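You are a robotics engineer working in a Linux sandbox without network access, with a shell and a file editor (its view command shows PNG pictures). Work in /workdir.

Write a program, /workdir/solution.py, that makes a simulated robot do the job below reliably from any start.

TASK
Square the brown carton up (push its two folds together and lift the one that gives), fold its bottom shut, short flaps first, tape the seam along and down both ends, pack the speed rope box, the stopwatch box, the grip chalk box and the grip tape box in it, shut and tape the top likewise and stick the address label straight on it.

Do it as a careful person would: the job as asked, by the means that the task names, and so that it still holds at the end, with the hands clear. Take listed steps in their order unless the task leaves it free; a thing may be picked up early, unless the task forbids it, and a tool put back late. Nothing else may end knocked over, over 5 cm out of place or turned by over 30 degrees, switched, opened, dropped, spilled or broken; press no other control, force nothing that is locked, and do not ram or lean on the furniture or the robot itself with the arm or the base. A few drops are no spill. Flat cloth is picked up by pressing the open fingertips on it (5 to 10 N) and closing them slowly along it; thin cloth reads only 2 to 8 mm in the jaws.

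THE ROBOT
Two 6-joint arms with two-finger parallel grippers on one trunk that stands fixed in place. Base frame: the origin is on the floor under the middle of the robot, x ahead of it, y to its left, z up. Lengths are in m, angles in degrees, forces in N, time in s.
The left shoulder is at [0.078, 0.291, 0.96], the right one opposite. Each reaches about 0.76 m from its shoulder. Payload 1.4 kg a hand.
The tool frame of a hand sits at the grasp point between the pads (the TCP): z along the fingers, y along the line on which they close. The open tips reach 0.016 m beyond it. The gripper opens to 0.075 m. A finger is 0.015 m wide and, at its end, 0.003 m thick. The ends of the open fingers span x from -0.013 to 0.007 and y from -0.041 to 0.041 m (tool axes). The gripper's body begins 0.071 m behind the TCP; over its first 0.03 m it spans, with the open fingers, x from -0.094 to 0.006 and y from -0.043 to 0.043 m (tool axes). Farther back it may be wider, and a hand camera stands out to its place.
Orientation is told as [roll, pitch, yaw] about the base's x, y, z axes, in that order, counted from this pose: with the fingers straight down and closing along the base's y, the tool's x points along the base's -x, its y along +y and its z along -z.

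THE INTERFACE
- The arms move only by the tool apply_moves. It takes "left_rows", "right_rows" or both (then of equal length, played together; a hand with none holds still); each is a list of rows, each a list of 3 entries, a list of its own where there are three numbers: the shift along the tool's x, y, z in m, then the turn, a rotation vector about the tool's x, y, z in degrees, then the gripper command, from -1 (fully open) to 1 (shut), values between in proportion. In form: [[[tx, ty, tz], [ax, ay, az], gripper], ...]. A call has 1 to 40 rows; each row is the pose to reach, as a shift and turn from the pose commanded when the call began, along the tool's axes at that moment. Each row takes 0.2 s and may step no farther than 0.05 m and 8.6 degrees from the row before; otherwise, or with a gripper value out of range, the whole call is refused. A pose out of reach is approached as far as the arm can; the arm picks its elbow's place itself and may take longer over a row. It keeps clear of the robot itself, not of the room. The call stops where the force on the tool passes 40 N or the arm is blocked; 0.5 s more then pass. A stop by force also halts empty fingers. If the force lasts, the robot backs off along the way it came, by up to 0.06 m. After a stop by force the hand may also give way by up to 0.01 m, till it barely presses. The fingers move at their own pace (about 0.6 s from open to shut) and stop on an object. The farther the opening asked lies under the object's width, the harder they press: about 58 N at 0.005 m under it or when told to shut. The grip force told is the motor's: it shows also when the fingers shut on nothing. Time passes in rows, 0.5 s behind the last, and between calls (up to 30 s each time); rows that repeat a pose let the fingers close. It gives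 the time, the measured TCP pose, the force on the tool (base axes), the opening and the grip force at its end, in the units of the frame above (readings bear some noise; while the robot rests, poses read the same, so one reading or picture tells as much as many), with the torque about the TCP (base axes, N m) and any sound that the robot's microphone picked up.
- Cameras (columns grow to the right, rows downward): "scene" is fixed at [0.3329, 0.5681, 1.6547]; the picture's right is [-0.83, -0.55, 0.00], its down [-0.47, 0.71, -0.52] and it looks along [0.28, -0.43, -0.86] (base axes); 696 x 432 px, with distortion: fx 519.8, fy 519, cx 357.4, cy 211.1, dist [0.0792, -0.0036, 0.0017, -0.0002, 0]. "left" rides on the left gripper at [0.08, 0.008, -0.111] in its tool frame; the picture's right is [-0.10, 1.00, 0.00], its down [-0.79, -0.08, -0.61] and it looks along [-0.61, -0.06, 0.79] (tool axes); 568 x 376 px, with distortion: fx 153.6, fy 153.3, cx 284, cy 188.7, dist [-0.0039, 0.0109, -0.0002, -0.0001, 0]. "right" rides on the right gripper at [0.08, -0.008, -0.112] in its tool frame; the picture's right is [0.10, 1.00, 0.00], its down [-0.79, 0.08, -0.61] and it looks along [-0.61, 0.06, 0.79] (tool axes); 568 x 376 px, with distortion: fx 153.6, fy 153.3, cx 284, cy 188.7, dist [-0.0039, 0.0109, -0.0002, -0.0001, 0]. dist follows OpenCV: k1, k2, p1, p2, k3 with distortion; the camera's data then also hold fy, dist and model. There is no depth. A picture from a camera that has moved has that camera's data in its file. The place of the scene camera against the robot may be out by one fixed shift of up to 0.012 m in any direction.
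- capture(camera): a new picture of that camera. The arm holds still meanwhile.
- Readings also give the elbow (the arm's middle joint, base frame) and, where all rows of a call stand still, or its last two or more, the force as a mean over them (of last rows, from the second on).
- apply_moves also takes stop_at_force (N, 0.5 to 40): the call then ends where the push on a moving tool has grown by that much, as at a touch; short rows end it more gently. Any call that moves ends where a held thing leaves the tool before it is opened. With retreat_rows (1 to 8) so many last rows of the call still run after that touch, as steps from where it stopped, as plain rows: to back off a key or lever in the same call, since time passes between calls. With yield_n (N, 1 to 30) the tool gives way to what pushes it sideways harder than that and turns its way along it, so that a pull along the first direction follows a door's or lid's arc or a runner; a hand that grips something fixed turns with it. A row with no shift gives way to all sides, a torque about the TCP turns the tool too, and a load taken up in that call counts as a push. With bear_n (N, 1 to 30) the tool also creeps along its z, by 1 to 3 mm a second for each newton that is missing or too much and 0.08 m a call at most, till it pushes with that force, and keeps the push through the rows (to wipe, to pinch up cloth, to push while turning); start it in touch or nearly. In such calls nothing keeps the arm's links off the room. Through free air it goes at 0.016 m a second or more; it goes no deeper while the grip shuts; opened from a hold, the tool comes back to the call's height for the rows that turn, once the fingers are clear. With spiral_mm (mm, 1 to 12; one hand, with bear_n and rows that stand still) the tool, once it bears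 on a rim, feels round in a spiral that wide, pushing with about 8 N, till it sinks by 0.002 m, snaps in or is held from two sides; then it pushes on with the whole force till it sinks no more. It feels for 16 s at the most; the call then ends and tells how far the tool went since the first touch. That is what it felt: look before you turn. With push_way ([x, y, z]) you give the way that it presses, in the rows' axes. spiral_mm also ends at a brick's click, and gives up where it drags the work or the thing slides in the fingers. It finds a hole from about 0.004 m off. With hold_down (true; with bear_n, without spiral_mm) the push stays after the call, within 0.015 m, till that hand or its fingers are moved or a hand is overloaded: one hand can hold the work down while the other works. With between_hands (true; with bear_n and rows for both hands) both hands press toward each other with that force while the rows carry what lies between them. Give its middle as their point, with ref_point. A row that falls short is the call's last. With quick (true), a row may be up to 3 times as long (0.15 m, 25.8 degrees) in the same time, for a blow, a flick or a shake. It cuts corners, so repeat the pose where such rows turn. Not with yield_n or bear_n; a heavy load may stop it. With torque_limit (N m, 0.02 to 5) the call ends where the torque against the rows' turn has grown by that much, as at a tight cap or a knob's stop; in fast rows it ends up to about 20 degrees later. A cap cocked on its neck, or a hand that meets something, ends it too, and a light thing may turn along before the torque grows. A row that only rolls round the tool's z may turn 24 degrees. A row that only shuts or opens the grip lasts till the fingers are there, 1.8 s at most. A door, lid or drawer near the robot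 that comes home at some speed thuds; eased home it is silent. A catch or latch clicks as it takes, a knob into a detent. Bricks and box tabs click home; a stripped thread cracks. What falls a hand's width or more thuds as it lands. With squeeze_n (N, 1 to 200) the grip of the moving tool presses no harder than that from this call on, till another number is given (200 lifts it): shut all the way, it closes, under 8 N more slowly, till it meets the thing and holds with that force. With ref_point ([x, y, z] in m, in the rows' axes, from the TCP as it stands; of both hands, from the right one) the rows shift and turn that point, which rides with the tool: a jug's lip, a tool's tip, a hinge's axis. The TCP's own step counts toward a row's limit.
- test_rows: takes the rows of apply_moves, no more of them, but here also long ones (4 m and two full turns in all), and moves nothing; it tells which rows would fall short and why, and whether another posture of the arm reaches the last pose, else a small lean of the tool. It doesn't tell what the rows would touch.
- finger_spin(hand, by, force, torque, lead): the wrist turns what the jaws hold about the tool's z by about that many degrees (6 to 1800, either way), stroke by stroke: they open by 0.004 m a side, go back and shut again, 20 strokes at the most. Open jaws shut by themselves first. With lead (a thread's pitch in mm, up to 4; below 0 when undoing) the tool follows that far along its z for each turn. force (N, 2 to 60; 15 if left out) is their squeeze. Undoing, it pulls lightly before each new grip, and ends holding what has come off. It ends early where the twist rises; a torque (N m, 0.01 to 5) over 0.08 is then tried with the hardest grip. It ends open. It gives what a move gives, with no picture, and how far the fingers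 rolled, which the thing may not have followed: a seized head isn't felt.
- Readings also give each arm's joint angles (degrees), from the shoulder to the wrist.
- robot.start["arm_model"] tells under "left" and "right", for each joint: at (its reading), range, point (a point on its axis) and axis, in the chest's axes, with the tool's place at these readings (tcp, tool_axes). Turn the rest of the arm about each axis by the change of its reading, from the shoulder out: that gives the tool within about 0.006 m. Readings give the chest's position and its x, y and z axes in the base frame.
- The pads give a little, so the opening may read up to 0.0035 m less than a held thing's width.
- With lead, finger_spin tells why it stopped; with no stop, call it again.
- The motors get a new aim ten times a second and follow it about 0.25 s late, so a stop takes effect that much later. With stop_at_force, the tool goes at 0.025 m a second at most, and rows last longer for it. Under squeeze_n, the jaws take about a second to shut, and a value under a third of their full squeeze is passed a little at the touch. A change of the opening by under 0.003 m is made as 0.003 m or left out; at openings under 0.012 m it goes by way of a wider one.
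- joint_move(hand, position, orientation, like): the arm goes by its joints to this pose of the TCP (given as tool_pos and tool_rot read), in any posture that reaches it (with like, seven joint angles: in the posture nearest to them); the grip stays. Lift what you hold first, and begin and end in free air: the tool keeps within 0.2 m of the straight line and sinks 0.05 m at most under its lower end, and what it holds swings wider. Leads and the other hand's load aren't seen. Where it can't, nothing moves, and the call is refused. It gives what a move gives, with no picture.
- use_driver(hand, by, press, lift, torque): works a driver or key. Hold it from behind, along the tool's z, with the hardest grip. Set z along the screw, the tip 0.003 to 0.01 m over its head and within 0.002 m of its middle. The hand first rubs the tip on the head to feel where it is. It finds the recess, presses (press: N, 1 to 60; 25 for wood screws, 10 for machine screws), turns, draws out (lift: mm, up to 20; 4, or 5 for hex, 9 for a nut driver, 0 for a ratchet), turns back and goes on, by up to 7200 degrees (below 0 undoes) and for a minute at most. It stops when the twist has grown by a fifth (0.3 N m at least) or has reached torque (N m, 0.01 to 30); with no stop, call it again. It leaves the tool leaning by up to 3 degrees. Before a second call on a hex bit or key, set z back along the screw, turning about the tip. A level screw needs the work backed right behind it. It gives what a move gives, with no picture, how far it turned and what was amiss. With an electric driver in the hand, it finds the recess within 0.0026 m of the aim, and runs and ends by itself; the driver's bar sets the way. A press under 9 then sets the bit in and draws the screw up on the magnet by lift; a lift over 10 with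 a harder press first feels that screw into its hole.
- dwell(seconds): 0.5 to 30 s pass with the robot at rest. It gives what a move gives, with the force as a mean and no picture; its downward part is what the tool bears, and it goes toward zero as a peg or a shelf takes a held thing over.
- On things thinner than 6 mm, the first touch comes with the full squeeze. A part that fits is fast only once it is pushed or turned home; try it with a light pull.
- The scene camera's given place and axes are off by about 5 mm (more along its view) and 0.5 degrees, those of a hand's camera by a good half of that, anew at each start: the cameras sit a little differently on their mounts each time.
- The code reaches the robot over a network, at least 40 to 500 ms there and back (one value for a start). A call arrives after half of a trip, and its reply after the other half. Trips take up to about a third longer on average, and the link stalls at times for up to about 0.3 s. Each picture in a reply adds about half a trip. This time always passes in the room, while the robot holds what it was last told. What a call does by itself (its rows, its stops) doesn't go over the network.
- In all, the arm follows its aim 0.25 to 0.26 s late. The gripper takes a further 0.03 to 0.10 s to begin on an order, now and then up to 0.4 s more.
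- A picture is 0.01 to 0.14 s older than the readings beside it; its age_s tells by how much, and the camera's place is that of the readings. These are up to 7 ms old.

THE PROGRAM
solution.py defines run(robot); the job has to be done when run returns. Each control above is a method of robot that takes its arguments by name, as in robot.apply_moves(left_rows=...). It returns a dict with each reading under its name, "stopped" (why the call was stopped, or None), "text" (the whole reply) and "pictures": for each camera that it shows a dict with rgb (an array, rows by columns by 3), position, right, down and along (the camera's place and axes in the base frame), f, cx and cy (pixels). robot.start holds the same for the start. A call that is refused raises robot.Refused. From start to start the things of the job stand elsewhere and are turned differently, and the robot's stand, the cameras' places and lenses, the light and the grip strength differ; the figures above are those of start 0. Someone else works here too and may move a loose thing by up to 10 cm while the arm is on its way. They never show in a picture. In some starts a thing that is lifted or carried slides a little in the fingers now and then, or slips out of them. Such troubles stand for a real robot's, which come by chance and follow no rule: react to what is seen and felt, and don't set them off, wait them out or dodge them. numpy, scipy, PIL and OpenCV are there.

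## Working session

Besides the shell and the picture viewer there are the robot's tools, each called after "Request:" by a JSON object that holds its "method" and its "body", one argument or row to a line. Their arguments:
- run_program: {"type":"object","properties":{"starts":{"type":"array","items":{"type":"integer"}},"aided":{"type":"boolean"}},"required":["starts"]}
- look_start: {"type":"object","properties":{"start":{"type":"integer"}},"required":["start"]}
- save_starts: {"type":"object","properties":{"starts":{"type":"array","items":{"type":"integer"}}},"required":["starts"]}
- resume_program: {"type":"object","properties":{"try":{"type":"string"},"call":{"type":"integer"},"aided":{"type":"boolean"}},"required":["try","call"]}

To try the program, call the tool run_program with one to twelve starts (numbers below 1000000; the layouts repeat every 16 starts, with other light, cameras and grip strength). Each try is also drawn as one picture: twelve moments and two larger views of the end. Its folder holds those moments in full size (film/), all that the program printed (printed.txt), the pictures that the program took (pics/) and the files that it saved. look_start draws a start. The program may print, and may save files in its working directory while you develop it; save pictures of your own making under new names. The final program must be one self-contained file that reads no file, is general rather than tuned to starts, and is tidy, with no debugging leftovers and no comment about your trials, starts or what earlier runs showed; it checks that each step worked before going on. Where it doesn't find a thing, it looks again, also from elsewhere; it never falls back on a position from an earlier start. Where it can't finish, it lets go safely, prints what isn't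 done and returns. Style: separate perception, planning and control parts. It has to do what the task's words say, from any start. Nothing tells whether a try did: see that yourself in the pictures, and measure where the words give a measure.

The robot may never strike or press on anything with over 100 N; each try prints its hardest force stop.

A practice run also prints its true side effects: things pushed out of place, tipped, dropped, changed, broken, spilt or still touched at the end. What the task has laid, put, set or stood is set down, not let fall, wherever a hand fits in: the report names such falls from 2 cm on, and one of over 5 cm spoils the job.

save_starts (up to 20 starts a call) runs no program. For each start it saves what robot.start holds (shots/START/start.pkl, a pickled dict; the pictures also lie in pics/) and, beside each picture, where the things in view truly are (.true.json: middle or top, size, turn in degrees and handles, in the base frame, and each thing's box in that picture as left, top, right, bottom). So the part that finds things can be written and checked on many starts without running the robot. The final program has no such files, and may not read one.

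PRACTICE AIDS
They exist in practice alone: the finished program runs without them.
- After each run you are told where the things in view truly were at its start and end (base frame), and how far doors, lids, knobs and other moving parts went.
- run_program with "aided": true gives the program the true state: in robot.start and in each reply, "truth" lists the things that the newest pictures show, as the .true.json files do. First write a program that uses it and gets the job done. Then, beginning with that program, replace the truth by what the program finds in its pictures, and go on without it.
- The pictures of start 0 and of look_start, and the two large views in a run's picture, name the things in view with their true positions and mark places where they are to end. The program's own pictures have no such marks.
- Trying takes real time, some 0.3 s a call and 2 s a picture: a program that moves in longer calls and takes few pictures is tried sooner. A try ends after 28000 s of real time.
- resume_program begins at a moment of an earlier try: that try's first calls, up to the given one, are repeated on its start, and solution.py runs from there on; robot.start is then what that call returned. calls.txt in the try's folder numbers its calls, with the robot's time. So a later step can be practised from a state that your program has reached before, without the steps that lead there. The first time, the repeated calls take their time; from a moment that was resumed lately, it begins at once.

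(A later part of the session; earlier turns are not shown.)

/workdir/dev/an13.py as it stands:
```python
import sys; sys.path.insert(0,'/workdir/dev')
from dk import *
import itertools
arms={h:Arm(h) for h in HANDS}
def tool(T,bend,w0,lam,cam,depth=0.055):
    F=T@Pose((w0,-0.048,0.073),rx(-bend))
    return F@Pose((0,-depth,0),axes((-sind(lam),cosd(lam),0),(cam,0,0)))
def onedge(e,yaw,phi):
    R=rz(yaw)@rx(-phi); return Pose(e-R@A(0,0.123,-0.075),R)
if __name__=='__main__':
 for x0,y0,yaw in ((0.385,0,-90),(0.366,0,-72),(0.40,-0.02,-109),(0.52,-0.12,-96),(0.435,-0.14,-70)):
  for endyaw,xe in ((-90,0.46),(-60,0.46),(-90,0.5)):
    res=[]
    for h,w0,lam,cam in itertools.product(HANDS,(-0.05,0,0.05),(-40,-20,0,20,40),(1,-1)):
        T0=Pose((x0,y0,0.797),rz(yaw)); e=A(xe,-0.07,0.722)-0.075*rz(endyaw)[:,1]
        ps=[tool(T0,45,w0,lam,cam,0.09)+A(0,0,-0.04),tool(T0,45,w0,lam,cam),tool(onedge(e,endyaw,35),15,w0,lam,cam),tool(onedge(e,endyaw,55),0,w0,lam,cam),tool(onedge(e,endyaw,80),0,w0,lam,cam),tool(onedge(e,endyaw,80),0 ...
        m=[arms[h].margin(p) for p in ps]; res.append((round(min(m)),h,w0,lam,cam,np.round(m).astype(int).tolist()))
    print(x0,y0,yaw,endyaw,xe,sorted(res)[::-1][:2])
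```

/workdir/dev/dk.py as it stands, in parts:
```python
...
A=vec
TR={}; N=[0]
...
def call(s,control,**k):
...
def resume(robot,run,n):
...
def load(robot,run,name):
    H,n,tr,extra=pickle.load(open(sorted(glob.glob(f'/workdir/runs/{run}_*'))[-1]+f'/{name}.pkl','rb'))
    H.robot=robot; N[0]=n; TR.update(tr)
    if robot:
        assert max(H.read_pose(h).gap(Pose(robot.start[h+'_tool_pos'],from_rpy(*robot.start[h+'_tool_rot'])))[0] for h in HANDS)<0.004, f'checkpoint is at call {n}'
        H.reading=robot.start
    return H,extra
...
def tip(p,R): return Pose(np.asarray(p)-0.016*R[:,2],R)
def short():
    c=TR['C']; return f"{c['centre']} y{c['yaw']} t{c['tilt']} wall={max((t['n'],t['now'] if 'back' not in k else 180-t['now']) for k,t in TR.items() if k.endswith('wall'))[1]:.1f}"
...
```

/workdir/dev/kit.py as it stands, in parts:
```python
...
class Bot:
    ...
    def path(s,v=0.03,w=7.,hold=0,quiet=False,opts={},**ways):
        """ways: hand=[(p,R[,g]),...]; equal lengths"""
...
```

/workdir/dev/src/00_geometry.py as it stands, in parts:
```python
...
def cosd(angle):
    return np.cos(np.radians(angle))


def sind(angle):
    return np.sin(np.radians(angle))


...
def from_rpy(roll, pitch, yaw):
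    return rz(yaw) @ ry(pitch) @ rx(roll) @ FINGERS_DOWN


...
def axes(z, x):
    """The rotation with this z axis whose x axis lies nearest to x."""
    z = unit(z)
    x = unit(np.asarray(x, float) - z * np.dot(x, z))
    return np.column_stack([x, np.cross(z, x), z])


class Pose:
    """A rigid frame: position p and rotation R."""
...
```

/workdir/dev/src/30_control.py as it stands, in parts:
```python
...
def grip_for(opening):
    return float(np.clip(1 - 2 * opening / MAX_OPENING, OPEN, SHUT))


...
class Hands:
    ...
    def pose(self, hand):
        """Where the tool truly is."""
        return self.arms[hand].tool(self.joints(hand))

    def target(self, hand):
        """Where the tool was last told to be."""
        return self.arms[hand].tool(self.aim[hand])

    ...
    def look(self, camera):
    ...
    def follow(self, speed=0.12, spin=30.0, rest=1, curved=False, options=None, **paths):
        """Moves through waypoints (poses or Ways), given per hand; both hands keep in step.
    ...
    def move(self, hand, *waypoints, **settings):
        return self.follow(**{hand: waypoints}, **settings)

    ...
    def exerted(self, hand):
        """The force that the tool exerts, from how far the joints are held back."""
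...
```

View /workdir/v/a.png

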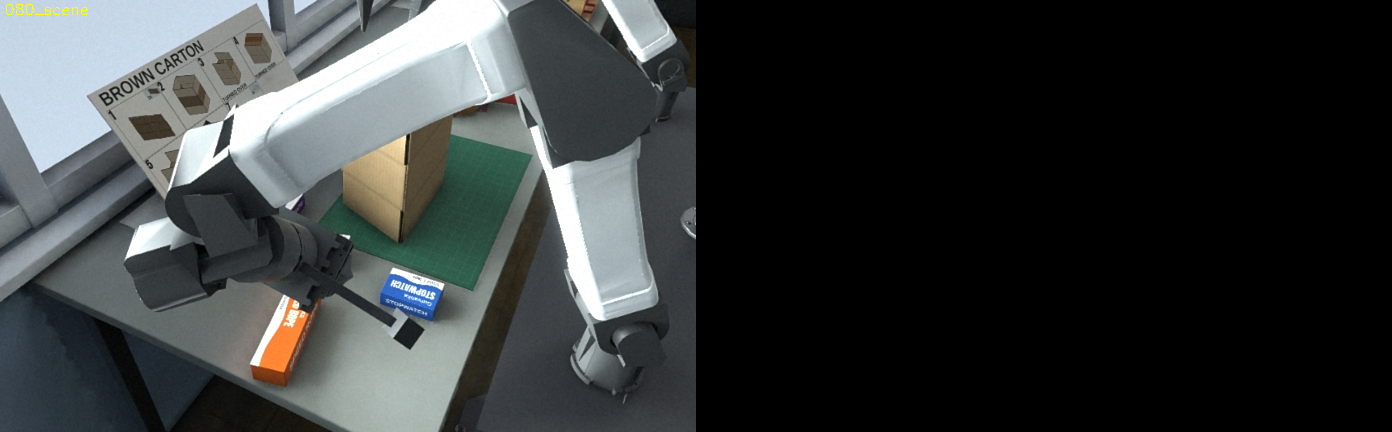

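```bash
cd /workdir; cat >> dev/dk.py <<'E'
def state(tag=''):
    c=TR['C']; f=lambda w:' '.join(f"{k.split()[1][0]}{t['now']:.0f}{'' if t['n']==N[0] else '?'}" for k,t in sorted(TR.items()) if 'now' in t and w in k)
    print(f"#{N[0]} {tag} C{c['centre']} y{c['yaw']:.0f} t{c['tilt']}{'' if c['n']==N[0] else '?'} wall {short().split('=')[1]} bot[{f('bottom')}] top[{f('top')}]")
def body():
    """centre of the standing carton from the truth: x toward the right wall, z up; and the wall angle"""
    c=TR['C']; a=float(short().split('=')[1]); yaw=c['yaw']; up=TR['C inside top']['centre'][2] if 'C inside top' in TR else 0
    B=Pose(c['centre'],rz(yaw)); return Pose(B.at(0.076*cosd(a),0.076*sind(a),0),B.R),a
def force(H,*hs): print('      F',[np.round(H.exerted(h),1).tolist() for h in hs or HANDS],'err',[np.round((H.pose(h).p-H.target(h).p)*1e3).tolist() for h in hs or HANDS])
E
cat > solution.py <<'E'
import sys; sys.path.insert(0,'/workdir/dev')
from dk import *
def run(robot):
    H=resume(robot,'033',65); S={'right':1,'left':-1}
    def way(h,th,r=0.06,out=0):
        B,a=body(); s=S[h]; inw=-s*(B.R@A(sind(a),-cosd(a),0)); along=B.R@A(cosd(a),sind(a),0)
        hinge=B.at(s*0.101,0,0.044)-0.02*along
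        p=hinge+r*(sind(th)*inw+cosd(th)*Z)+(0.005+out)*(-cosd(th)*inw+sind(th)*Z)
        return tip(p,from_rpy(s*np.interp(th,(0,90,135),(50,30,15)),-15,0))
    def both(ths,**k): H.follow(speed=0.05,rest=2,**{h:[Way(way(h,t,**k),SHUT) for t in ths] for h in HANDS})
    H.follow(curved=True,**{h:[Way(way(h,0,0.14,0.06),SHUT)] for h in HANDS}); both([0],out=0.02)
    def see(tag): H.look('right'); state(tag); force(H)
    see('start')
    for ths in ((0,10),(20,30),(45,60),(75,90)): both(ths); see(ths[-1])
    both([90],out=0.03); see('up30'); both([90],out=0.08); see('free'); H.call('dwell',seconds=10); see('10s')
    both([90],r=0.045); both([105,120,135],r=0.045); see('135'); both([90],r=0.045,out=0.08); see('free'); H.look('left'); H.look('scene'); state()
E
python3 dev/mock.py
```

```text
mock ok, calls 89 clock 126.1
```

Request:
{"method": "resume_program", "body": {
  "try": "033_start9",
  "call": 65,
  "aided": true
}}

```text
start 9: the program crashed; ended at 119 s after 11 calls; force stops 0; side effects: pp carton back bottom is still touched; pp carton front bottom is still touched; picture: runs/034_start9/film.png
truly, at the start (base frame, m): brown carton middle [0.385, 0.005, 0.724], turned -90.0 degrees; speed rope box middle [0.447, 0.346, 0.738], turned 101.0 degrees; brown carton inside top [0.343, 0.005, 0.8], turned -90.0 degrees; stopwatch box middle [0.315, 0.2, 0.734], turned 3.0 degrees; grip chalk box middle [0.476, 0.181, 0.738], turned 15.0 degrees; grip tape box middle [0.598, 0.126, 0.737], turned -85.0 degrees; address label middle [0.586, -0.26, 0.795], turned -90.0 degrees; red tape gun middle [0.414, -0.426, 0.749], turned 10.0 degrees; brown carton left bottom flap middle [0.303, 0.03, 0.73], turned to 0.0 degrees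 (shut 90.0, open 0.0); brown carton left wall middle [0.385, 0.03, 0.73], turned to 2.0 degrees (shut 90.0, open 0.0); brown carton front bottom flap middle [0.299, 0.005, 0.724], turned to 0.0 degrees (shut 90.0, open 0.0); brown carton left top flap middle [0.467, 0.03, 0.73], turned to 0.0 degrees (shut 90.0, open 0.0); brown carton front top flap middle [0.471, 0.005, 0.724], turned to 0.0 degrees (shut 90.0, open 0.0); brown carton right bottom flap middle [0.303, -0.17, 0.726], turned to -0.0 degrees (shut 90.0, open 0.0); game ball middle [0.305, -0.715, 0.733], turned 90.0 degrees; brown carton right wall middle [0.385, -0.17, 0.726], turned to 2.0 degrees (shut 90.0, open 0.0)
truly, at the end (base frame, m): brown carton middle [0.472, -0.109, 0.846], turned 89.0 degrees; speed rope box middle [0.447, 0.346, 0.738], turned 101.0 degrees; brown carton inside top [0.395, -0.108, 0.888], turned 89.0 degrees; stopwatch box middle [0.315, 0.2, 0.734], turned 3.0 degrees; grip chalk box middle [0.476, 0.181, 0.738], turned 15.0 degrees; grip tape box middle [0.598, 0.126, 0.737], turned -85.0 degrees; address label middle [0.586, -0.26, 0.795], turned -90.0 degrees; brown carton right bottom flap middle [0.447, 0.062, 0.928], turned to -2.4 degrees (shut 90.0, open 0.0); brown carton back bottom flap middle [0.416, 0.031, 0.932], turned to 4.1 degrees (shut 90.0, open 0.0); brown carton left bottom flap middle [0.439, -0.14, 0.928], turned to -1.6 degrees (shut 90.0, open 0.0); brown carton front bottom flap middle [0.47, -0.109, 0.932], turned to 3.2 degrees (shut 90.0, open 0.0); brown carton right wall middle [0.446, 0.062, 0.846], turned to 22.0 degrees (shut 90.0, open 0.0); brown carton back wall middle [0.414, 0.031, 0.846], turned to 158.0 degrees (shut 90.0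, open 0.0); brown carton left wall middle [0.44, -0.14, 0.846], turned to 22.0 degrees (shut 90.0, open 0.0); brown carton right top flap middle [0.446, 0.062, 0.764], turned to 0.0 degrees (shut 90.0, open 0.0); brown carton back top flap middle [0.414, 0.031, 0.76], turned to -0.2 degrees (shut 90.0, open 0.0)
truly, parts that move: brown carton left bottom flap turns from 90 (shut) to 0 (open) degrees: 0 at the start, -1.6 to 2.3 on the way, -1.6 at the end; brown carton left wall turns from 90 (shut) to 0 (open) degrees: 2 at the start, 2 to 79.6 on the way, 22 at the end; brown carton front bottom flap turns from 90 (shut) to 0 (open) degrees: 0 at the start, 0 to 3.2 on the way, 3.2 at the end; brown carton left top flap turns from 90 (shut) to 0 (open) degrees: 0 at the start, 0 to 0 on the way, 0 at the end; brown carton front top flap turns from 90 (shut) to 0 (open) degrees: 0 at the start, 0 to 0.4 on the way, 0.4 at the end; brown carton right bottom flap turns from 90 (shut) to 0 (open) degrees: -0 at the start, -2.4 to 3 on the way, -2.4 at the end; brown carton right wall turns from 90 (shut) to 0 (open) degrees: 2 at the start, 2 to 79.6 on the way, 22 at the end; brown carton back wall turns from 90 (shut) to 0 (open) degrees: 100.4 at the start, 100.4 to 158 on the way, 158 at the end
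#68 start C[0.374, -0.004, 0.846] y-91 t90 wall 70.0 bot[b1 f0 l0 r-0] top[b0? f2? l0 r0]
      F [[-0.1, 0.1, 0.3], [-0.1, 0.3, -0.4]] err [[-1.0, 1.0, -5.0], [1.0, -1.0, -0.0]]
#70 10 C[0.378, -0.011, 0.846] y-86 t90 wall 70.2 bot[b1 f0 l1 r2] top[b0? f2? l0 r0]
      F [[0.0, -0.7, -0.3], [0.1, 0.6, -0.4]] err [[0.0, 2.0, -5.0], [-0.0, -1.0, -1.0]]
#72 30 C[0.375, -0.028, 0.846] y-55 t90 wall 55.4 bot[b0 f0 l2 r3] top[b0? f2? l0 r0]
      F [[-0.0, -0.8, -0.3], [-0.2, 1.1, -0.7]] err [[-1.0, 3.0, -6.0], [1.0, -4.0, -2.0]]
#74 60 C[0.379, -0.071, 0.846] y-1 t90 wall 38.2 bot[b-0 f0 l2 r2] top[b0? f2? l0 r0]
      F [[0.9, -0.9, -1.3], [-0.4, 1.0, -1.4]] err [[-5.0, 1.0, 1.0], [4.0, -2.0, 4.0]]
#76 90 C[0.472, -0.109, 0.846] y89 t90 wall 22.0 bot[b4 f3 l-2 r-2] top[b-0 f0 l0? r0]
      F [[0.3, -1.6, -3.1], [-0.5, 1.8, -2.9]] err [[5.0, -4.0, 17.0], [9.0, -4.0, 9.0]]
Traceback (most recent call last):
  File "solution.py", line 15, in run
    both([90],out=0.03); see('up30'); both([90],out=0.08); see('free'); H.call('dwell',seconds=10); see('10s')
    ~~~~^^^^^^^^^^^^^^^
  File "solution.py", line 10, in both
    def both(ths,**k): H.follow(speed=0.05,rest=2,**{h:[Way(way(h,t,**k),SHUT) for t in ths] for h in HANDS})
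                       ~~~~~~~~^^^^^^^^^^^^^^^^^^^^^^^^^^^^^^^^^^^^^^^^^^^^^^^^^^^^^^^^^^^^^^^^^^^^^^^^^^^^^^
  File "/workdir/dev/src/30_control.py", line 144, in follow
    q = self.reach(hand, pose) if way.pose else q_before
        ~~~~~~~~~~^^^^^^^^^^^^
  File "/workdir/dev/src/30_control.py", line 161, in reach
    raise Failed(f"the {hand} hand cannot reach {np.round(pose.p, 3).tolist()}")
sol.Failed: the left hand cannot reach [0.503, -0.128, 0.938]
```

```bash
cd /workdir; cat > solution.py <<'E'
import sys; sys.path.insert(0,'/workdir/dev')
from dk import *
from an13 import tool,onedge
def run(robot):
    H=resume(robot,'033',60); H.load['right']=None
    g=lambda T,bend,depth=0.055: tool(T,bend,0.0,30,1,depth)
    H.move('right',Way(g(onedge(A(0.375,-0.06,0.722),-90,89),0),push=-4*Z),speed=0.05,rest=3)
    def see(tag): H.look('left'); state(tag); force(H)
    H.move('left',Way(Pose(A(0.42,0.16,1.03),from_rpy(-45,-15,0)),SHUT),curved=True); see('start')
    K=Pose(TR['C back wall']['centre'],rz(TR['C']['yaw'])); K.p[2]=0.846; B=K@Pose((0,-0.076,0)); print(K.p)
    def way(th,d=0.03,r=0.06,out=0):
        inw=B.R[:,0]; hinge=B.at(-0.101,0.076-d,0.044)
        p=hinge+r*(sind(th)*inw+cosd(th)*Z)+(0.005+out)*(-cosd(th)*inw+sind(th)*Z)
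        return tip(p,from_rpy(-np.interp(th,(0,90,135),(50,30,15)),-20,0))
    H.move('left',way(0,out=0.035),way(0,out=0.015),speed=0.06)
    for th,d,r in ((0,.03,.06),(8,.03,.06),(16,.03,.06),(25,.03,.06),(40,.04,.06),(60,.06,.06),(75,.08,.055),(90,.09,.05),(105,.09,.05)):
        H.move('left',way(th,d,r),speed=0.04,rest=3); see(th)
    for out in (0.02,0.04,0.09): H.move('left',way(90,0.09,0.05,out),speed=0.05,rest=3); see(('up',out))
    H.call('dwell',seconds=10); see('10s')
E
python3 dev/mock.py
```

```text
mock ok, calls 90 clock 128.3
```

Request:
{"method": "resume_program", "body": {
  "try": "033_start9",
  "call": 60,
  "aided": true
}}

```text
start 9: the program ran to its end; ended at 144 s after 30 calls; force stops 0; side effects: none; picture: runs/035_start9/film.png
truly, at the start (base frame, m): brown carton middle [0.385, 0.005, 0.724], turned -90.0 degrees; speed rope box middle [0.447, 0.346, 0.738], turned 101.0 degrees; brown carton inside top [0.343, 0.005, 0.8], turned -90.0 degrees; stopwatch box middle [0.315, 0.2, 0.734], turned 3.0 degrees; grip chalk box middle [0.476, 0.181, 0.738], turned 15.0 degrees; grip tape box middle [0.598, 0.126, 0.737], turned -85.0 degrees; address label middle [0.586, -0.26, 0.795], turned -90.0 degrees; red tape gun middle [0.414, -0.426, 0.749], turned 10.0 degrees; brown carton left bottom flap middle [0.303, 0.03, 0.73], turned to 0.0 degrees (shut 90.0, open 0.0); brown carton left wall middle [0.385, 0.03, 0.73], turned to 2.0 degrees (shut 90.0, open 0.0); brown carton front bottom flap middle [0.299, 0.005, 0.724], turned to 0.0 degrees (shut 90.0, open 0.0); brown carton left top flap middle [0.467, 0.03, 0.73], turned to 0.0 degrees (shut 90.0, open 0.0); brown carton front top flap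 middle [0.471, 0.005, 0.724], turned to 0.0 degrees (shut 90.0, open 0.0); brown carton right bottom flap middle [0.303, -0.17, 0.726], turned to -0.0 degrees (shut 90.0, open 0.0); game ball middle [0.305, -0.715, 0.733], turned 90.0 degrees; brown carton right wall middle [0.385, -0.17, 0.726], turned to 2.0 degrees (shut 90.0, open 0.0)
truly, at the end (base frame, m): brown carton middle [0.339, -0.08, 0.846], turned -88.0 degrees; speed rope box middle [0.447, 0.346, 0.738], turned 101.0 degrees; brown carton inside top [0.416, -0.078, 0.888], turned -88.0 degrees; stopwatch box middle [0.315, 0.2, 0.734], turned 3.0 degrees; grip chalk box middle [0.476, 0.181, 0.738], turned 15.0 degrees; grip tape box middle [0.598, 0.126, 0.737], turned -85.0 degrees; address label middle [0.586, -0.26, 0.795], turned -90.0 degrees; brown carton back bottom flap middle [0.484, -0.128, 0.932], turned to 1.4 degrees (shut 90.0, open 0.0); brown carton left bottom flap middle [0.41, -0.003, 0.928], turned to 1.1 degrees (shut 90.0, open 0.0); brown carton back wall middle [0.485, -0.128, 0.846], turned to 110.4 degrees (shut 90.0, open 0.0); brown carton front bottom flap middle [0.339, -0.08, 0.932], turned to 0.0 degrees (shut 90.0, open 0.0); brown carton left wall middle [0.41, -0.002, 0.846], turned to 69.6 degrees (shut 90.0, open 0.0); brown carton right bottom flap middle [0.414, -0.205, 0.928], turned to -0.0 degrees (shut 90.0, open 0.0); brown carton right wall middle [0.414, -0.206, 0.846], turned to 69.6 degrees (shut 90.0, open 0.0); brown carton back top flap middle [0.485, -0.128, 0.76], turned to 0.5 degrees (shut 90.0, open 0.0); brown carton left top flap middle [0.41, -0.002, 0.764], turned to 0.0 degrees (shut 90.0, open 0.0)
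truly, parts that move: brown carton left bottom flap turns from 90 (shut) to 0 (open) degrees: 0 at the start, 0 to 1.1 on the way, 1.1 at the end; brown carton left wall turns from 90 (shut) to 0 (open) degrees: 2 at the start, 2 to 79.6 on the way, 69.6 at the end; brown carton front bottom flap turns from 90 (shut) to 0 (open) degrees: 0 at the start, 0 to 0 on the way, 0 at the end; brown carton left top flap turns from 90 (shut) to 0 (open) degrees: 0 at the start, 0 to 0 on the way, 0 at the end; brown carton front top flap turns from 90 (shut) to 0 (open) degrees: 0 at the start, 0 to 1.4 on the way, 1.1 at the end; brown carton right bottom flap turns from 90 (shut) to 0 (open) degrees: -0 at the start, -0 to -0 on the way, -0 at the end; brown carton right wall turns from 90 (shut) to 0 (open) degrees: 2 at the start, 2 to 79.6 on the way, 69.6 at the end; brown carton back wall turns from 90 (shut) to 0 (open) degrees: 100.4 at the start, 100.4 to 111.7 on the way, 110.4 at the end
46] y-91 t90 wall 70.0 bot[b1 f0 l0 r-0] top[b0 f2? l0? r0]
      F [[-0.1, 0.8, 0.7], [0.3, 0.5, -0.8]] err [[-0.0, -1.0, -3.0], [-6.0, -7.0, -14.0]]
[ 0.517 -0.059  0.846]
#66 0 C[0.372, -0.009, 0.846] y-92 t90? wall 70.0 bot[b1 f0 l0 r-0] top[b0 f2? l0 r0]
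      F [[0.1, -0.3, -0.0], [0.3, 0.6, -0.9]] err [[-1.0, 1.0, 1.0], [-5.0, -7.0, -14.0]]
#68 8 C[0.371, -0.016, 0.846] y-93 t90 wall 70.0 bot[b1 f0 l0 r-0] top[b0 f2? l0 r0?]
      F [[-0.2, 0.0, 0.2], [0.3, 0.6, -1.0]] err [[-0.0, 1.0, 2.0], [-5.0, -7.0, -14.0]]
#70 16 C[0.369, -0.022, 0.846] y-93 t90 wall 70.0 bot[b1 f0 l0 r-0] top[b0 f2? l0 r0?]
      F [[0.1, -0.5, -0.4], [0.3, 0.6, -1.0]] err [[-1.0, 1.0, 1.0], [-5.0, -7.0, -14.0]]
#72 25 C[0.367, -0.029, 0.846] y-94 t90 wall 70.0 bot[b1 f0 l0 r-0] top[b0 f2? l0 r0?]
      F [[-0.1, -0.3, -0.5], [0.3, 0.6, -1.2]] err [[-1.0, 1.0, 1.0], [-5.0, -7.0, -14.0]]
#74 40 C[0.36, -0.044, 0.846] y-93 t90 wall 69.9 bot[b1 f0 l1 r-0] top[b0 f2? l0 r0?]
      F [[-0.1, 0.0, 0.3], [0.3, 0.5, -1.0]] err [[-0.0, 1.0, -4.0], [-5.0, -7.0, -14.0]]
#76 60 C[0.347, -0.065, 0.846] y-91 t90? wall 69.8 bot[b1 f0 l1 r-0] top[b0 f2? l0 r0]
      F [[-0.2, 0.2, 0.7], [0.3, 0.7, -1.2]] err [[-0.0, 1.0, -7.0], [-4.0, -8.0, -14.0]]
#78 75 C[0.342, -0.073, 0.846] y-89 t90 wall 69.6 bot[b1 f0 l1 r-0] top[b0 f2? l0 r0?]
      F [[-0.2, 0.2, 0.6], [0.3, 0.7, -1.2]] err [[-0.0, 2.0, -7.0], [-4.0, -8.0, -14.0]]
#80 90 C[0.341, -0.074, 0.846] y-89 t90 wall 69.5 bot[b1 f0 l1 r-0] top[b0? f1 l0 r0?]
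      F [[-0.3, 0.3, 0.3], [0.3, 0.7, -1.3]] err [[1.0, 0.0, -3.0], [-5.0, -8.0, -14.0]]
#82 105 C[0.342, -0.077, 0.846] y-89 t90 wall 69.6 bot[b1 f0 l1 r-0] top[b0? f1 l0 r0?]
      F [[0.2, -0.5, -2.1], [0.3, 0.7, -1.2]] err [[2.0, -2.0, 8.0], [-4.0, -8.0, -14.0]]
#84 ('up', 0.02) C[0.339, -0.079, 0.846] y-89 t90 wall 69.6 bot[b1 f0 l1 r-0] top[b0 f1? l0 r0?]
      F [[-0.3, 0.7, 1.4], [0.3, 0.7, -1.2]] err [[-1.0, 0.0, -5.0], [-4.0, -8.0, -14.0]]
#86 ('up', 0.04) C[0.339, -0.08, 0.846] y-88 t90 wall 69.6 bot[b1 f0 l1 r-0] top[b0 f1? l0 r0?]
      F [[-0.2, 0.6, 1.1], [0.3, 0.7, -1.2]] err [[-1.0, -0.0, -5.0], [-4.0, -8.0, -14.0]]
#88 ('up', 0.09) C[0.339, -0.08, 0.846] y-88 t90 wall 69.6 bot[b1 f0 l1 r-0] top[b0 f1? l0 r0?]
      F [[-0.4, 0.7, 1.2], [0.3, 0.7, -1.3]] err [[-0.0, 1.0, -7.0], [-4.0, -7.0, -14.0]]
#90 10s C[0.339, -0.08, 0.846] y-88 t90 wall 69.6 bot[b1 f0 l1 r-0] top[b0 f1? l0 r0?]
      F [[-0.2, 0.2, 0.3], [0.3, 0.8, -1.4]] err [[1.0, 0.0, -3.0], [-3.0, -8.0, -14.0]]
```

```bash
cd /workdir; sed -i "s/'033',60/'033',59/" solution.py; python3 dev/mock.py
```

```text
mock ok, calls 89 clock 124.8
```

Request:
{"method": "resume_program", "body": {
  "try": "033_start9",
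  "call": 59,
  "aided": true
}}

```text
start 9: the program ran to its end; ended at 141 s after 30 calls; force stops 0; side effects: pp carton back bottom is still touched; picture: runs/036_start9/film.png
truly, at the start (base frame, m): brown carton middle [0.385, 0.005, 0.724], turned -90.0 degrees; speed rope box middle [0.447, 0.346, 0.738], turned 101.0 degrees; brown carton inside top [0.343, 0.005, 0.8], turned -90.0 degrees; stopwatch box middle [0.315, 0.2, 0.734], turned 3.0 degrees; grip chalk box middle [0.476, 0.181, 0.738], turned 15.0 degrees; grip tape box middle [0.598, 0.126, 0.737], turned -85.0 degrees; address label middle [0.586, -0.26, 0.795], turned -90.0 degrees; red tape gun middle [0.414, -0.426, 0.749], turned 10.0 degrees; brown carton left bottom flap middle [0.303, 0.03, 0.73], turned to 0.0 degrees (shut 90.0, open 0.0); brown carton left wall middle [0.385, 0.03, 0.73], turned to 2.0 degrees (shut 90.0, open 0.0); brown carton front bottom flap middle [0.299, 0.005, 0.724], turned to 0.0 degrees (shut 90.0, open 0.0); brown carton left top flap middle [0.467, 0.03, 0.73], turned to 0.0 degrees (shut 90.0, open 0.0); brown carton front top flap middle [0.471, 0.005, 0.724], turned to 0.0 degrees (shut 90.0, open 0.0); brown carton right bottom flap middle [0.303, -0.17, 0.726], turned to -0.0 degrees (shut 90.0, open 0.0); game ball middle [0.305, -0.715, 0.733], turned 90.0 degrees; brown carton right wall middle [0.385, -0.17, 0.726], turned to 2.0 degrees (shut 90.0, open 0.0)
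truly, at the end (base frame, m): brown carton middle [0.366, -0.05, 0.847], turned -90.0 degrees; speed rope box middle [0.447, 0.346, 0.738], turned 101.0 degrees; brown carton inside top [0.443, -0.049, 0.889], turned -90.0 degrees; stopwatch box middle [0.315, 0.2, 0.734], turned 3.0 degrees; grip chalk box middle [0.476, 0.181, 0.738], turned 15.0 degrees; grip tape box middle [0.598, 0.126, 0.737], turned -85.0 degrees; brown carton back bottom flap middle [0.519, -0.065, 0.932], turned to 1.7 degrees (shut 90.0, open 0.0); brown carton left bottom flap middle [0.442, 0.043, 0.929], turned to 1.4 degrees (shut 90.0, open 0.0); brown carton front bottom flap middle [0.367, -0.05, 0.933], turned to 0.0 degrees (shut 90.0, open 0.0); brown carton back wall middle [0.519, -0.065, 0.846], turned to 96.2 degrees (shut 90.0, open 0.0); brown carton right bottom flap middle [0.444, -0.159, 0.929], turned to -0.0 degrees (shut 90.0, open 0.0); brown carton left wall middle [0.442, 0.044, 0.847], turned to 83.8 degrees (shut 90.0, open 0.0); brown carton right wall middle [0.443, -0.159, 0.847], turned to 83.8 degrees (shut 90.0, open 0.0); brown carton back top flap middle [0.518, -0.065, 0.76], turned to 0.8 degrees (shut 90.0, open 0.0); brown carton left top flap middle [0.441, 0.044, 0.764], turned to 0.0 degrees (shut 90.0, open 0.0); brown carton right top flap middle [0.442, -0.159, 0.764], turned to 0.0 degrees (shut 90.0, open 0.0)
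truly, parts that move: brown carton left bottom flap turns from 90 (shut) to 0 (open) degrees: 0 at the start, 0 to 14.2 on the way, 1.4 at the end; brown carton left wall turns from 90 (shut) to 0 (open) degrees: 2 at the start, 2 to 112.8 on the way, 83.8 at the end; brown carton front bottom flap turns from 90 (shut) to 0 (open) degrees: 0 at the start, 0 to 0 on the way, 0 at the end; brown carton left top flap turns from 90 (shut) to 0 (open) degrees: 0 at the start, 0 to 0 on the way, 0 at the end; brown carton front top flap turns from 90 (shut) to 0 (open) degrees: 0 at the start, 0 to 0 on the way, 0 at the end; brown carton right bottom flap turns from 90 (shut) to 0 (open) degrees: -0 at the start, -0 to -0 on the way, -0 at the end; brown carton right wall turns from 90 (shut) to 0 (open) degrees: 2 at the start, 2 to 112.8 on the way, 83.8 at the end; brown carton back wall turns from 90 (shut) to 0 (open) degrees: 100.4 at the start, 67.2 to 111.7 on the way, 96.2 at the end
0.376, -0.005, 0.846] y-91 t90 wall 70.6 bot[b2 f0 l0 r-0] top[b2 f5? l0? r0]
      F [[0.1, 0.6, 0.7], [0.8, 0.6, -6.5]] err [[-0.0, -1.0, -2.0], [1.0, 1.0, 9.0]]
[ 0.521 -0.057  0.846]
#65 0 C[0.376, -0.005, 0.846] y-91 t90 wall 70.6 bot[b2 f0 l2 r-0] top[b2 f5? l0 r0?]
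      F [[0.1, -0.8, -0.2], [0.8, 0.8, -6.8]] err [[1.0, 3.0, 0.0], [2.0, 1.0, 9.0]]
#67 8 C[0.374, -0.012, 0.846] y-91 t90 wall 73.1 bot[b2 f0 l4 r-0] top[b2 f5? l0 r0?]
      F [[-0.3, -1.4, -0.4], [0.9, 0.8, -7.0]] err [[3.0, 5.0, -0.0], [1.0, 1.0, 10.0]]
#69 16 C[0.369, -0.027, 0.846] y-90 t90 wall 78.6 bot[b2 f0 l7 r-0] top[b2 f5? l0 r0?]
      F [[-0.3, -2.1, -0.9], [1.0, 0.8, -6.9]] err [[4.0, 7.0, 1.0], [1.0, 1.0, 9.0]]
#71 25 C[0.368, -0.031, 0.846] y-90 t90 wall 80.3 bot[b2 f0 l11 r-0] top[b2 f5? l0 r0?]
      F [[0.1, -3.4, -1.8], [1.1, 0.8, -7.0]] err [[6.0, 11.0, 1.0], [0.0, 1.0, 9.0]]
#73 40 C[0.365, -0.068, 0.846] y-90 t90 wall 93.5 bot[b2 f0 l14 r-0] top[b1 f5? l0 r0?]
      F [[-0.4, -4.2, -1.3], [1.2, 1.0, -7.3]] err [[11.0, 16.0, -5.0], [-0.0, -0.0, 9.0]]
#75 60 C[0.366, -0.084, 0.846] y-90 t90 wall 97.2 bot[b1 f0 l14 r-0] top[b1 f5? l0 r0?]
      F [[0.0, -5.8, -2.0], [1.3, 1.7, -8.2]] err [[8.0, 23.0, -6.0], [0.0, -4.0, 9.0]]
#77 75 C[0.376, -0.124, 0.846] y-90 t90 wall 112.6 bot[b1 f0 l1 r-0] top[b1 f5? l0 r0?]
      F [[-0.6, -1.9, 1.8], [1.5, 1.7, -8.2]] err [[2.0, 12.0, -9.0], [-1.0, -4.0, 9.0]]
#79 90 C[0.377, -0.125, 0.846] y-90 t90 wall 112.8 bot[b1 f0 l1 r-0] top[b1 f5? l0 r0?]
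      F [[-0.4, -0.5, 0.7], [1.5, 1.7, -8.3]] err [[-0.0, 6.0, -6.0], [-1.0, -4.0, 10.0]]
#81 105 C[0.377, -0.124, 0.846] y-90 t90 wall 112.8 bot[b1 f0 l4 r-0] top[b1 f5? l0 r0?]
      F [[0.7, -2.4, -2.5], [1.4, 1.7, -8.2]] err [[1.0, 7.0, 4.0], [-0.0, -4.0, 10.0]]
#83 ('up', 0.02) C[0.376, -0.121, 0.846] y-90 t90 wall 111.4 bot[b1 f0 l2 r-0] top[b1 f5? l0 r0?]
      F [[-0.0, -0.5, 1.9], [1.4, 1.7, -8.1]] err [[-3.0, 7.0, -12.0], [-0.0, -4.0, 9.0]]
#85 ('up', 0.04) C[0.376, -0.121, 0.847] y-90 t90 wall 111.3 bot[b2 f0 l2 r-0] top[b1 f5? l0 r0?]
      F [[0.2, -0.7, 1.2], [1.4, 1.7, -8.1]] err [[-4.0, 7.0, -11.0], [-0.0, -4.0, 9.0]]
#87 ('up', 0.09) C[0.366, -0.05, 0.847] y-90 t90 wall 83.8 bot[b2 f0 l1 r-0] top[b1 f5? l0 r0?]
      F [[-0.1, -0.3, 0.2], [1.4, 1.7, -8.2]] err [[2.0, 2.0, -5.0], [0.0, -4.0, 9.0]]
#89 10s C[0.366, -0.05, 0.847] y-90 t90 wall 83.8 bot[b2 f0 l1 r-0] top[b1 f5? l0 r0?]
      F [[-0.1, -0.5, -0.2], [1.4, 1.8, -8.3]] err [[3.0, 2.0, -2.0], [0.0, -4.0, 10.0]]
```

```bash
cd /workdir
cat > solution.py <<'E'
import sys; sys.path.insert(0,'/workdir/dev')
from dk import *
from an13 import tool,onedge
def run(robot):
    H=resume(robot,'033',59); H.load['right']=None
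    g=lambda T,bend,depth=0.055: tool(T,bend,0.0,30,1,depth)
    H.move('right',Way(g(onedge(A(0.375,-0.06,0.722),-90,89),0),push=-2*Z),speed=0.05,rest=3)
    def see(tag): H.look('left'); state(tag); force(H,'left')
    B=Pose((0.521-0.076,-0.057,0.846),rz(-91)); inw=B.R[:,0]; at=A(0.0075,0,-0.014)
    def way(th,M=0,N=0,up=0):
        p=B.at(-0.101,0,0.044)+0.075*(sind(th)*inw+cosd(th)*Z)+up*Z; b=np.interp(th,(0,90,120),(55,50,35))
        R=axes(sind(b)*inw-cosd(b)*Z,-Z)
        return Way(Pose(p-R@at,R),grip_for(0.04),M/0.075*(cosd(th)*inw-sind(th)*Z)-N*Z,at)
    H.move('left',way(0,up=0.04),curved=True); see('start'); H.move('left',way(0),speed=0.04)
    for th,M,N in ((0,0.1,5),(10,0.25,5),(20,0.3,5),(30,0.3,4),(45,0.3,3),(60,0.3,1),(75,0.3,0),(90,0.3,0)):
        H.move('left',way(th,M,N),speed=0.04,rest=3); see(th)
    H.look('scene')
    for th in (90,75,60,45): H.move('left',way(th),speed=0.05,rest=3); see(('back',th))
    H.move('left',way(45,up=0.04)); see('free'); H.call('dwell',seconds=10); see('10s')
E
python3 dev/mock.py
```

```text
mock ok, calls 92 clock 124.5
```

Request:
{"method": "resume_program", "body": {
  "try": "033_start9",
  "call": 59,
  "aided": true
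}}

```text
start 9: the program ran to its end; ended at 141 s after 36 calls; force stops 0; side effects: pp carton back bottom is still touched; picture: runs/037_start9/film.png
truly, at the start (base frame, m): brown carton middle [0.385, 0.005, 0.724], turned -90.0 degrees; speed rope box middle [0.447, 0.346, 0.738], turned 101.0 degrees; brown carton inside top [0.343, 0.005, 0.8], turned -90.0 degrees; stopwatch box middle [0.315, 0.2, 0.734], turned 3.0 degrees; grip chalk box middle [0.476, 0.181, 0.738], turned 15.0 degrees; grip tape box middle [0.598, 0.126, 0.737], turned -85.0 degrees; address label middle [0.586, -0.26, 0.795], turned -90.0 degrees; red tape gun middle [0.414, -0.426, 0.749], turned 10.0 degrees; brown carton left bottom flap middle [0.303, 0.03, 0.73], turned to 0.0 degrees (shut 90.0, open 0.0); brown carton left wall middle [0.385, 0.03, 0.73], turned to 2.0 degrees (shut 90.0, open 0.0); brown carton front bottom flap middle [0.299, 0.005, 0.724], turned to 0.0 degrees (shut 90.0, open 0.0); brown carton left top flap middle [0.467, 0.03, 0.73], turned to 0.0 degrees (shut 90.0, open 0.0); brown carton front top flap middle [0.471, 0.005, 0.724], turned to 0.0 degrees (shut 90.0, open 0.0); brown carton right bottom flap middle [0.303, -0.17, 0.726], turned to -0.0 degrees (shut 90.0, open 0.0); game ball middle [0.305, -0.715, 0.733], turned 90.0 degrees; brown carton right wall middle [0.385, -0.17, 0.726], turned to 2.0 degrees (shut 90.0, open 0.0)
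truly, at the end (base frame, m): brown carton middle [0.374, -0.016, 0.846], turned -90.0 degrees; speed rope box middle [0.447, 0.346, 0.738], turned 101.0 degrees; brown carton inside top [0.451, -0.016, 0.888], turned -90.0 degrees; stopwatch box middle [0.315, 0.2, 0.734], turned 3.0 degrees; grip chalk box middle [0.476, 0.181, 0.738], turned 15.0 degrees; grip tape box middle [0.598, 0.126, 0.737], turned -85.0 degrees; brown carton back bottom flap middle [0.521, -0.055, 0.932], turned to 2.5 degrees (shut 90.0, open 0.0); brown carton front bottom flap middle [0.374, -0.016, 0.932], turned to 0.0 degrees (shut 90.0, open 0.0); brown carton left bottom flap middle [0.448, 0.065, 0.929], turned to 1.4 degrees (shut 90.0, open 0.0); brown carton right bottom flap middle [0.448, -0.138, 0.928], turned to -0.0 degrees (shut 90.0, open 0.0); brown carton back wall middle [0.523, -0.055, 0.846], turned to 105.6 degrees (shut 90.0, open 0.0); brown carton left wall middle [0.449, 0.066, 0.846], turned to 74.4 degrees (shut 90.0, open 0.0); brown carton right wall middle [0.449, -0.137, 0.846], turned to 74.4 degrees (shut 90.0, open 0.0); brown carton front top flap middle [0.375, -0.016, 0.76], turned to 1.0 degrees (shut 90.0, open 0.0); brown carton left top flap middle [0.449, 0.066, 0.764], turned to 0.0 degrees (shut 90.0, open 0.0); brown carton right top flap middle [0.448, -0.137, 0.764], turned to 0.0 degrees (shut 90.0, open 0.0)
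truly, parts that move: brown carton left bottom flap turns from 90 (shut) to 0 (open) degrees: 0 at the start, -0.1 to 5 on the way, 1.4 at the end; brown carton left wall turns from 90 (shut) to 0 (open) degrees: 2 at the start, 2 to 74.4 on the way, 74.4 at the end; brown carton front bottom flap turns from 90 (shut) to 0 (open) degrees: 0 at the start, 0 to 0 on the way, 0 at the end; brown carton left top flap turns from 90 (shut) to 0 (open) degrees: 0 at the start, 0 to 0 on the way, 0 at the end; brown carton front top flap turns from 90 (shut) to 0 (open) degrees: 0 at the start, 0 to 2.6 on the way, 1 at the end; brown carton right bottom flap turns from 90 (shut) to 0 (open) degrees: -0 at the start, -0 to -0 on the way, -0 at the end; brown carton right wall turns from 90 (shut) to 0 (open) degrees: 2 at the start, 2 to 74.4 on the way, 74.4 at the end; brown carton back bottom flap turns from 90 (shut) to 0 (open) degrees: 5.3 at the start, 2.5 to 5.3 on the way, 2.5 at the end
.0]]
#65 0 C[0.377, -0.005, 0.846] y-90 t90 wall 70.1 bot[b3 f0 l-0 r-0] top[b1 f1 l0 r0]
      F [[-0.2, -0.0, -1.9]] err [[-5.0, 0.0, -9.0]]
#67 10 C[0.377, -0.005, 0.846] y-90 t90 wall 70.1 bot[b3 f0 l-0 r-0] top[b1 f1 l0 r0]
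      F [[0.1, -0.1, -0.2]] err [[-11.0, -3.0, -18.0]]
#69 20 C[0.377, -0.005, 0.846] y-90 t90 wall 70.1 bot[b3 f0 l-0 r-0] top[b1 f1 l0 r0]
      F [[-0.1, 0.1, 0.1]] err [[-14.0, -2.0, -24.0]]
#71 30 C[0.377, -0.005, 0.846] y-90 t90 wall 70.1 bot[b3 f0 l-0 r-0] top[b1 f1 l0 r0]
      F [[-0.1, -0.1, -0.1]] err [[-12.0, -1.0, -23.0]]
#73 45 C[0.377, -0.005, 0.846] y-90 t90 wall 70.1 bot[b3 f0 l-0 r-0] top[b1 f1 l0 r0]
      F [[-0.0, -0.2, -0.4]] err [[-12.0, 1.0, -23.0]]
#75 60 C[0.377, -0.005, 0.846] y-90 t90 wall 70.1 bot[b3 f0 l-0 r-0] top[b1 f1 l0 r0]
      F [[-0.2, -0.1, -0.6]] err [[-8.0, 1.0, -17.0]]
   !! 76 apply_moves None ['left hand out of reach, approached as far as the arm can: row 3 (row 3: the arm would meet the other arm; short by 0.003 m and 0.0 degrees)']
#78 75 C[0.377, -0.005, 0.846] y-90 t90 wall 70.1 bot[b3 f0 l3 r-0] top[b1 f1 l0 r0]
      F [[-0.0, -0.2, 0.0]] err [[1.0, 0.0, -0.0]]
   !! 79 apply_moves None ['left hand out of reach, approached as far as the arm can: row 1 (row 1: the arm would meet the other arm; short by 0.006 m and 1.0 degrees)']
#81 90 C[0.377, -0.005, 0.846] y-90 t90 wall 70.1 bot[b3 f0 l3 r-0] top[b1 f1 l0 r0]
      F [[-0.2, 0.1, -0.0]] err [[1.0, -0.0, 1.0]]
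   !! 83 apply_moves None ['left hand out of reach, approached as far as the arm can: row 2 (row 2: the arm would meet the other arm; short by 0.006 m and 1.0 degrees)']
#85 ('back', 90) C[0.377, -0.007, 0.846] y-90 t90 wall 70.7 bot[b3 f0 l4 r-0] top[b1 f1 l0? r0]
      F [[0.0, -0.1, -0.0]] err [[0.0, 0.0, 0.0]]
#87 ('back', 75) C[0.374, -0.016, 0.846] y-90 t90 wall 74.3 bot[b3 f0 l5 r-0] top[b1 f1 l0? r0]
      F [[0.0, 1.6, 0.4]] err [[-5.0, -3.0, -5.0]]
#89 ('back', 60) C[0.373, -0.016, 0.846] y-89 t90 wall 74.4 bot[b3 f0 l3 r-0] top[b1 f1 l0? r0]
      F [[-0.7, 4.2, 3.6]] err [[-6.0, -5.0, -22.0]]
#91 ('back', 45) C[0.373, -0.016, 0.846] y-89 t90 wall 74.4 bot[b3 f0 l1 r-0] top[b1 f1 l0 r0?]
      F [[-0.4, 4.3, 3.4]] err [[-7.0, -6.0, -23.0]]
#93 free C[0.374, -0.016, 0.846] y-90 t90 wall 74.4 bot[b2 f0 l1 r-0] top[b1 f1 l0 r0?]
      F [[-0.1, 3.9, 3.5]] err [[-9.0, -4.0, -27.0]]
#95 10s C[0.374, -0.016, 0.846] y-90 t90 wall 74.4 bot[b2 f0 l1 r-0] top[b1 f1 l0 r0?]
      F [[0.2, 3.1, 2.9]] err [[-9.0, -3.0, -25.0]]
```

```bash
cd /workdir; cat > solution.py <<'E'
import sys; sys.path.insert(0,'/workdir/dev')
from dk import *
from an13 import tool,onedge
def run(robot):
    H=resume(robot,'033',59); H.load['right']=None
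    g=lambda T,bend,depth=0.055: tool(T,bend,0.0,30,1,depth)
    H.move('right',Way(g(onedge(A(0.375,-0.06,0.722),-90,89),0),push=-2*Z),speed=0.05,rest=3)
    def see(tag): H.look('left'); state(tag); force(H,'left')
    B=Pose((0.521-0.076,-0.057,0.846),rz(-91)); inw=B.R[:,0]
    def way(th,M=0,d=0.03,r=0.062,out=0):
        n=cosd(th)*inw-sind(th)*Z
        p=B.at(-0.101,0.076-d,0.044)+r*(sind(th)*inw+cosd(th)*Z)-(0.005+out)*n
        return Way(tip(p,from_rpy(-np.interp(th,(0,90,135),(55,45,30)),-20,0)),SHUT,M/r*n)
    H.move('left',way(0,out=0.05,r=0.1),curved=True); H.move('left',way(0,out=0.012),speed=0.06)
    for th,M,d in ((0,0.2,.025),(10,0.3,.025),(20,0.35,.03),(30,0.35,.035),(45,0.35,.05),(60,0.35,.06),(75,0.35,.08),(90,0.35,.09)):
        H.move('left',way(th,M,d),speed=0.04,rest=3); see(th)
    for th in (90,75,60,45,30): H.move('left',way(th,0,0.09),speed=0.05,rest=3); see(('back',th))
    H.move('left',way(30,0,0.09,out=0.03)); see('free'); H.call('dwell',seconds=10); see('10s')
E
python3 dev/mock.py
```

```text
mock ok, calls 92 clock 125.8
```

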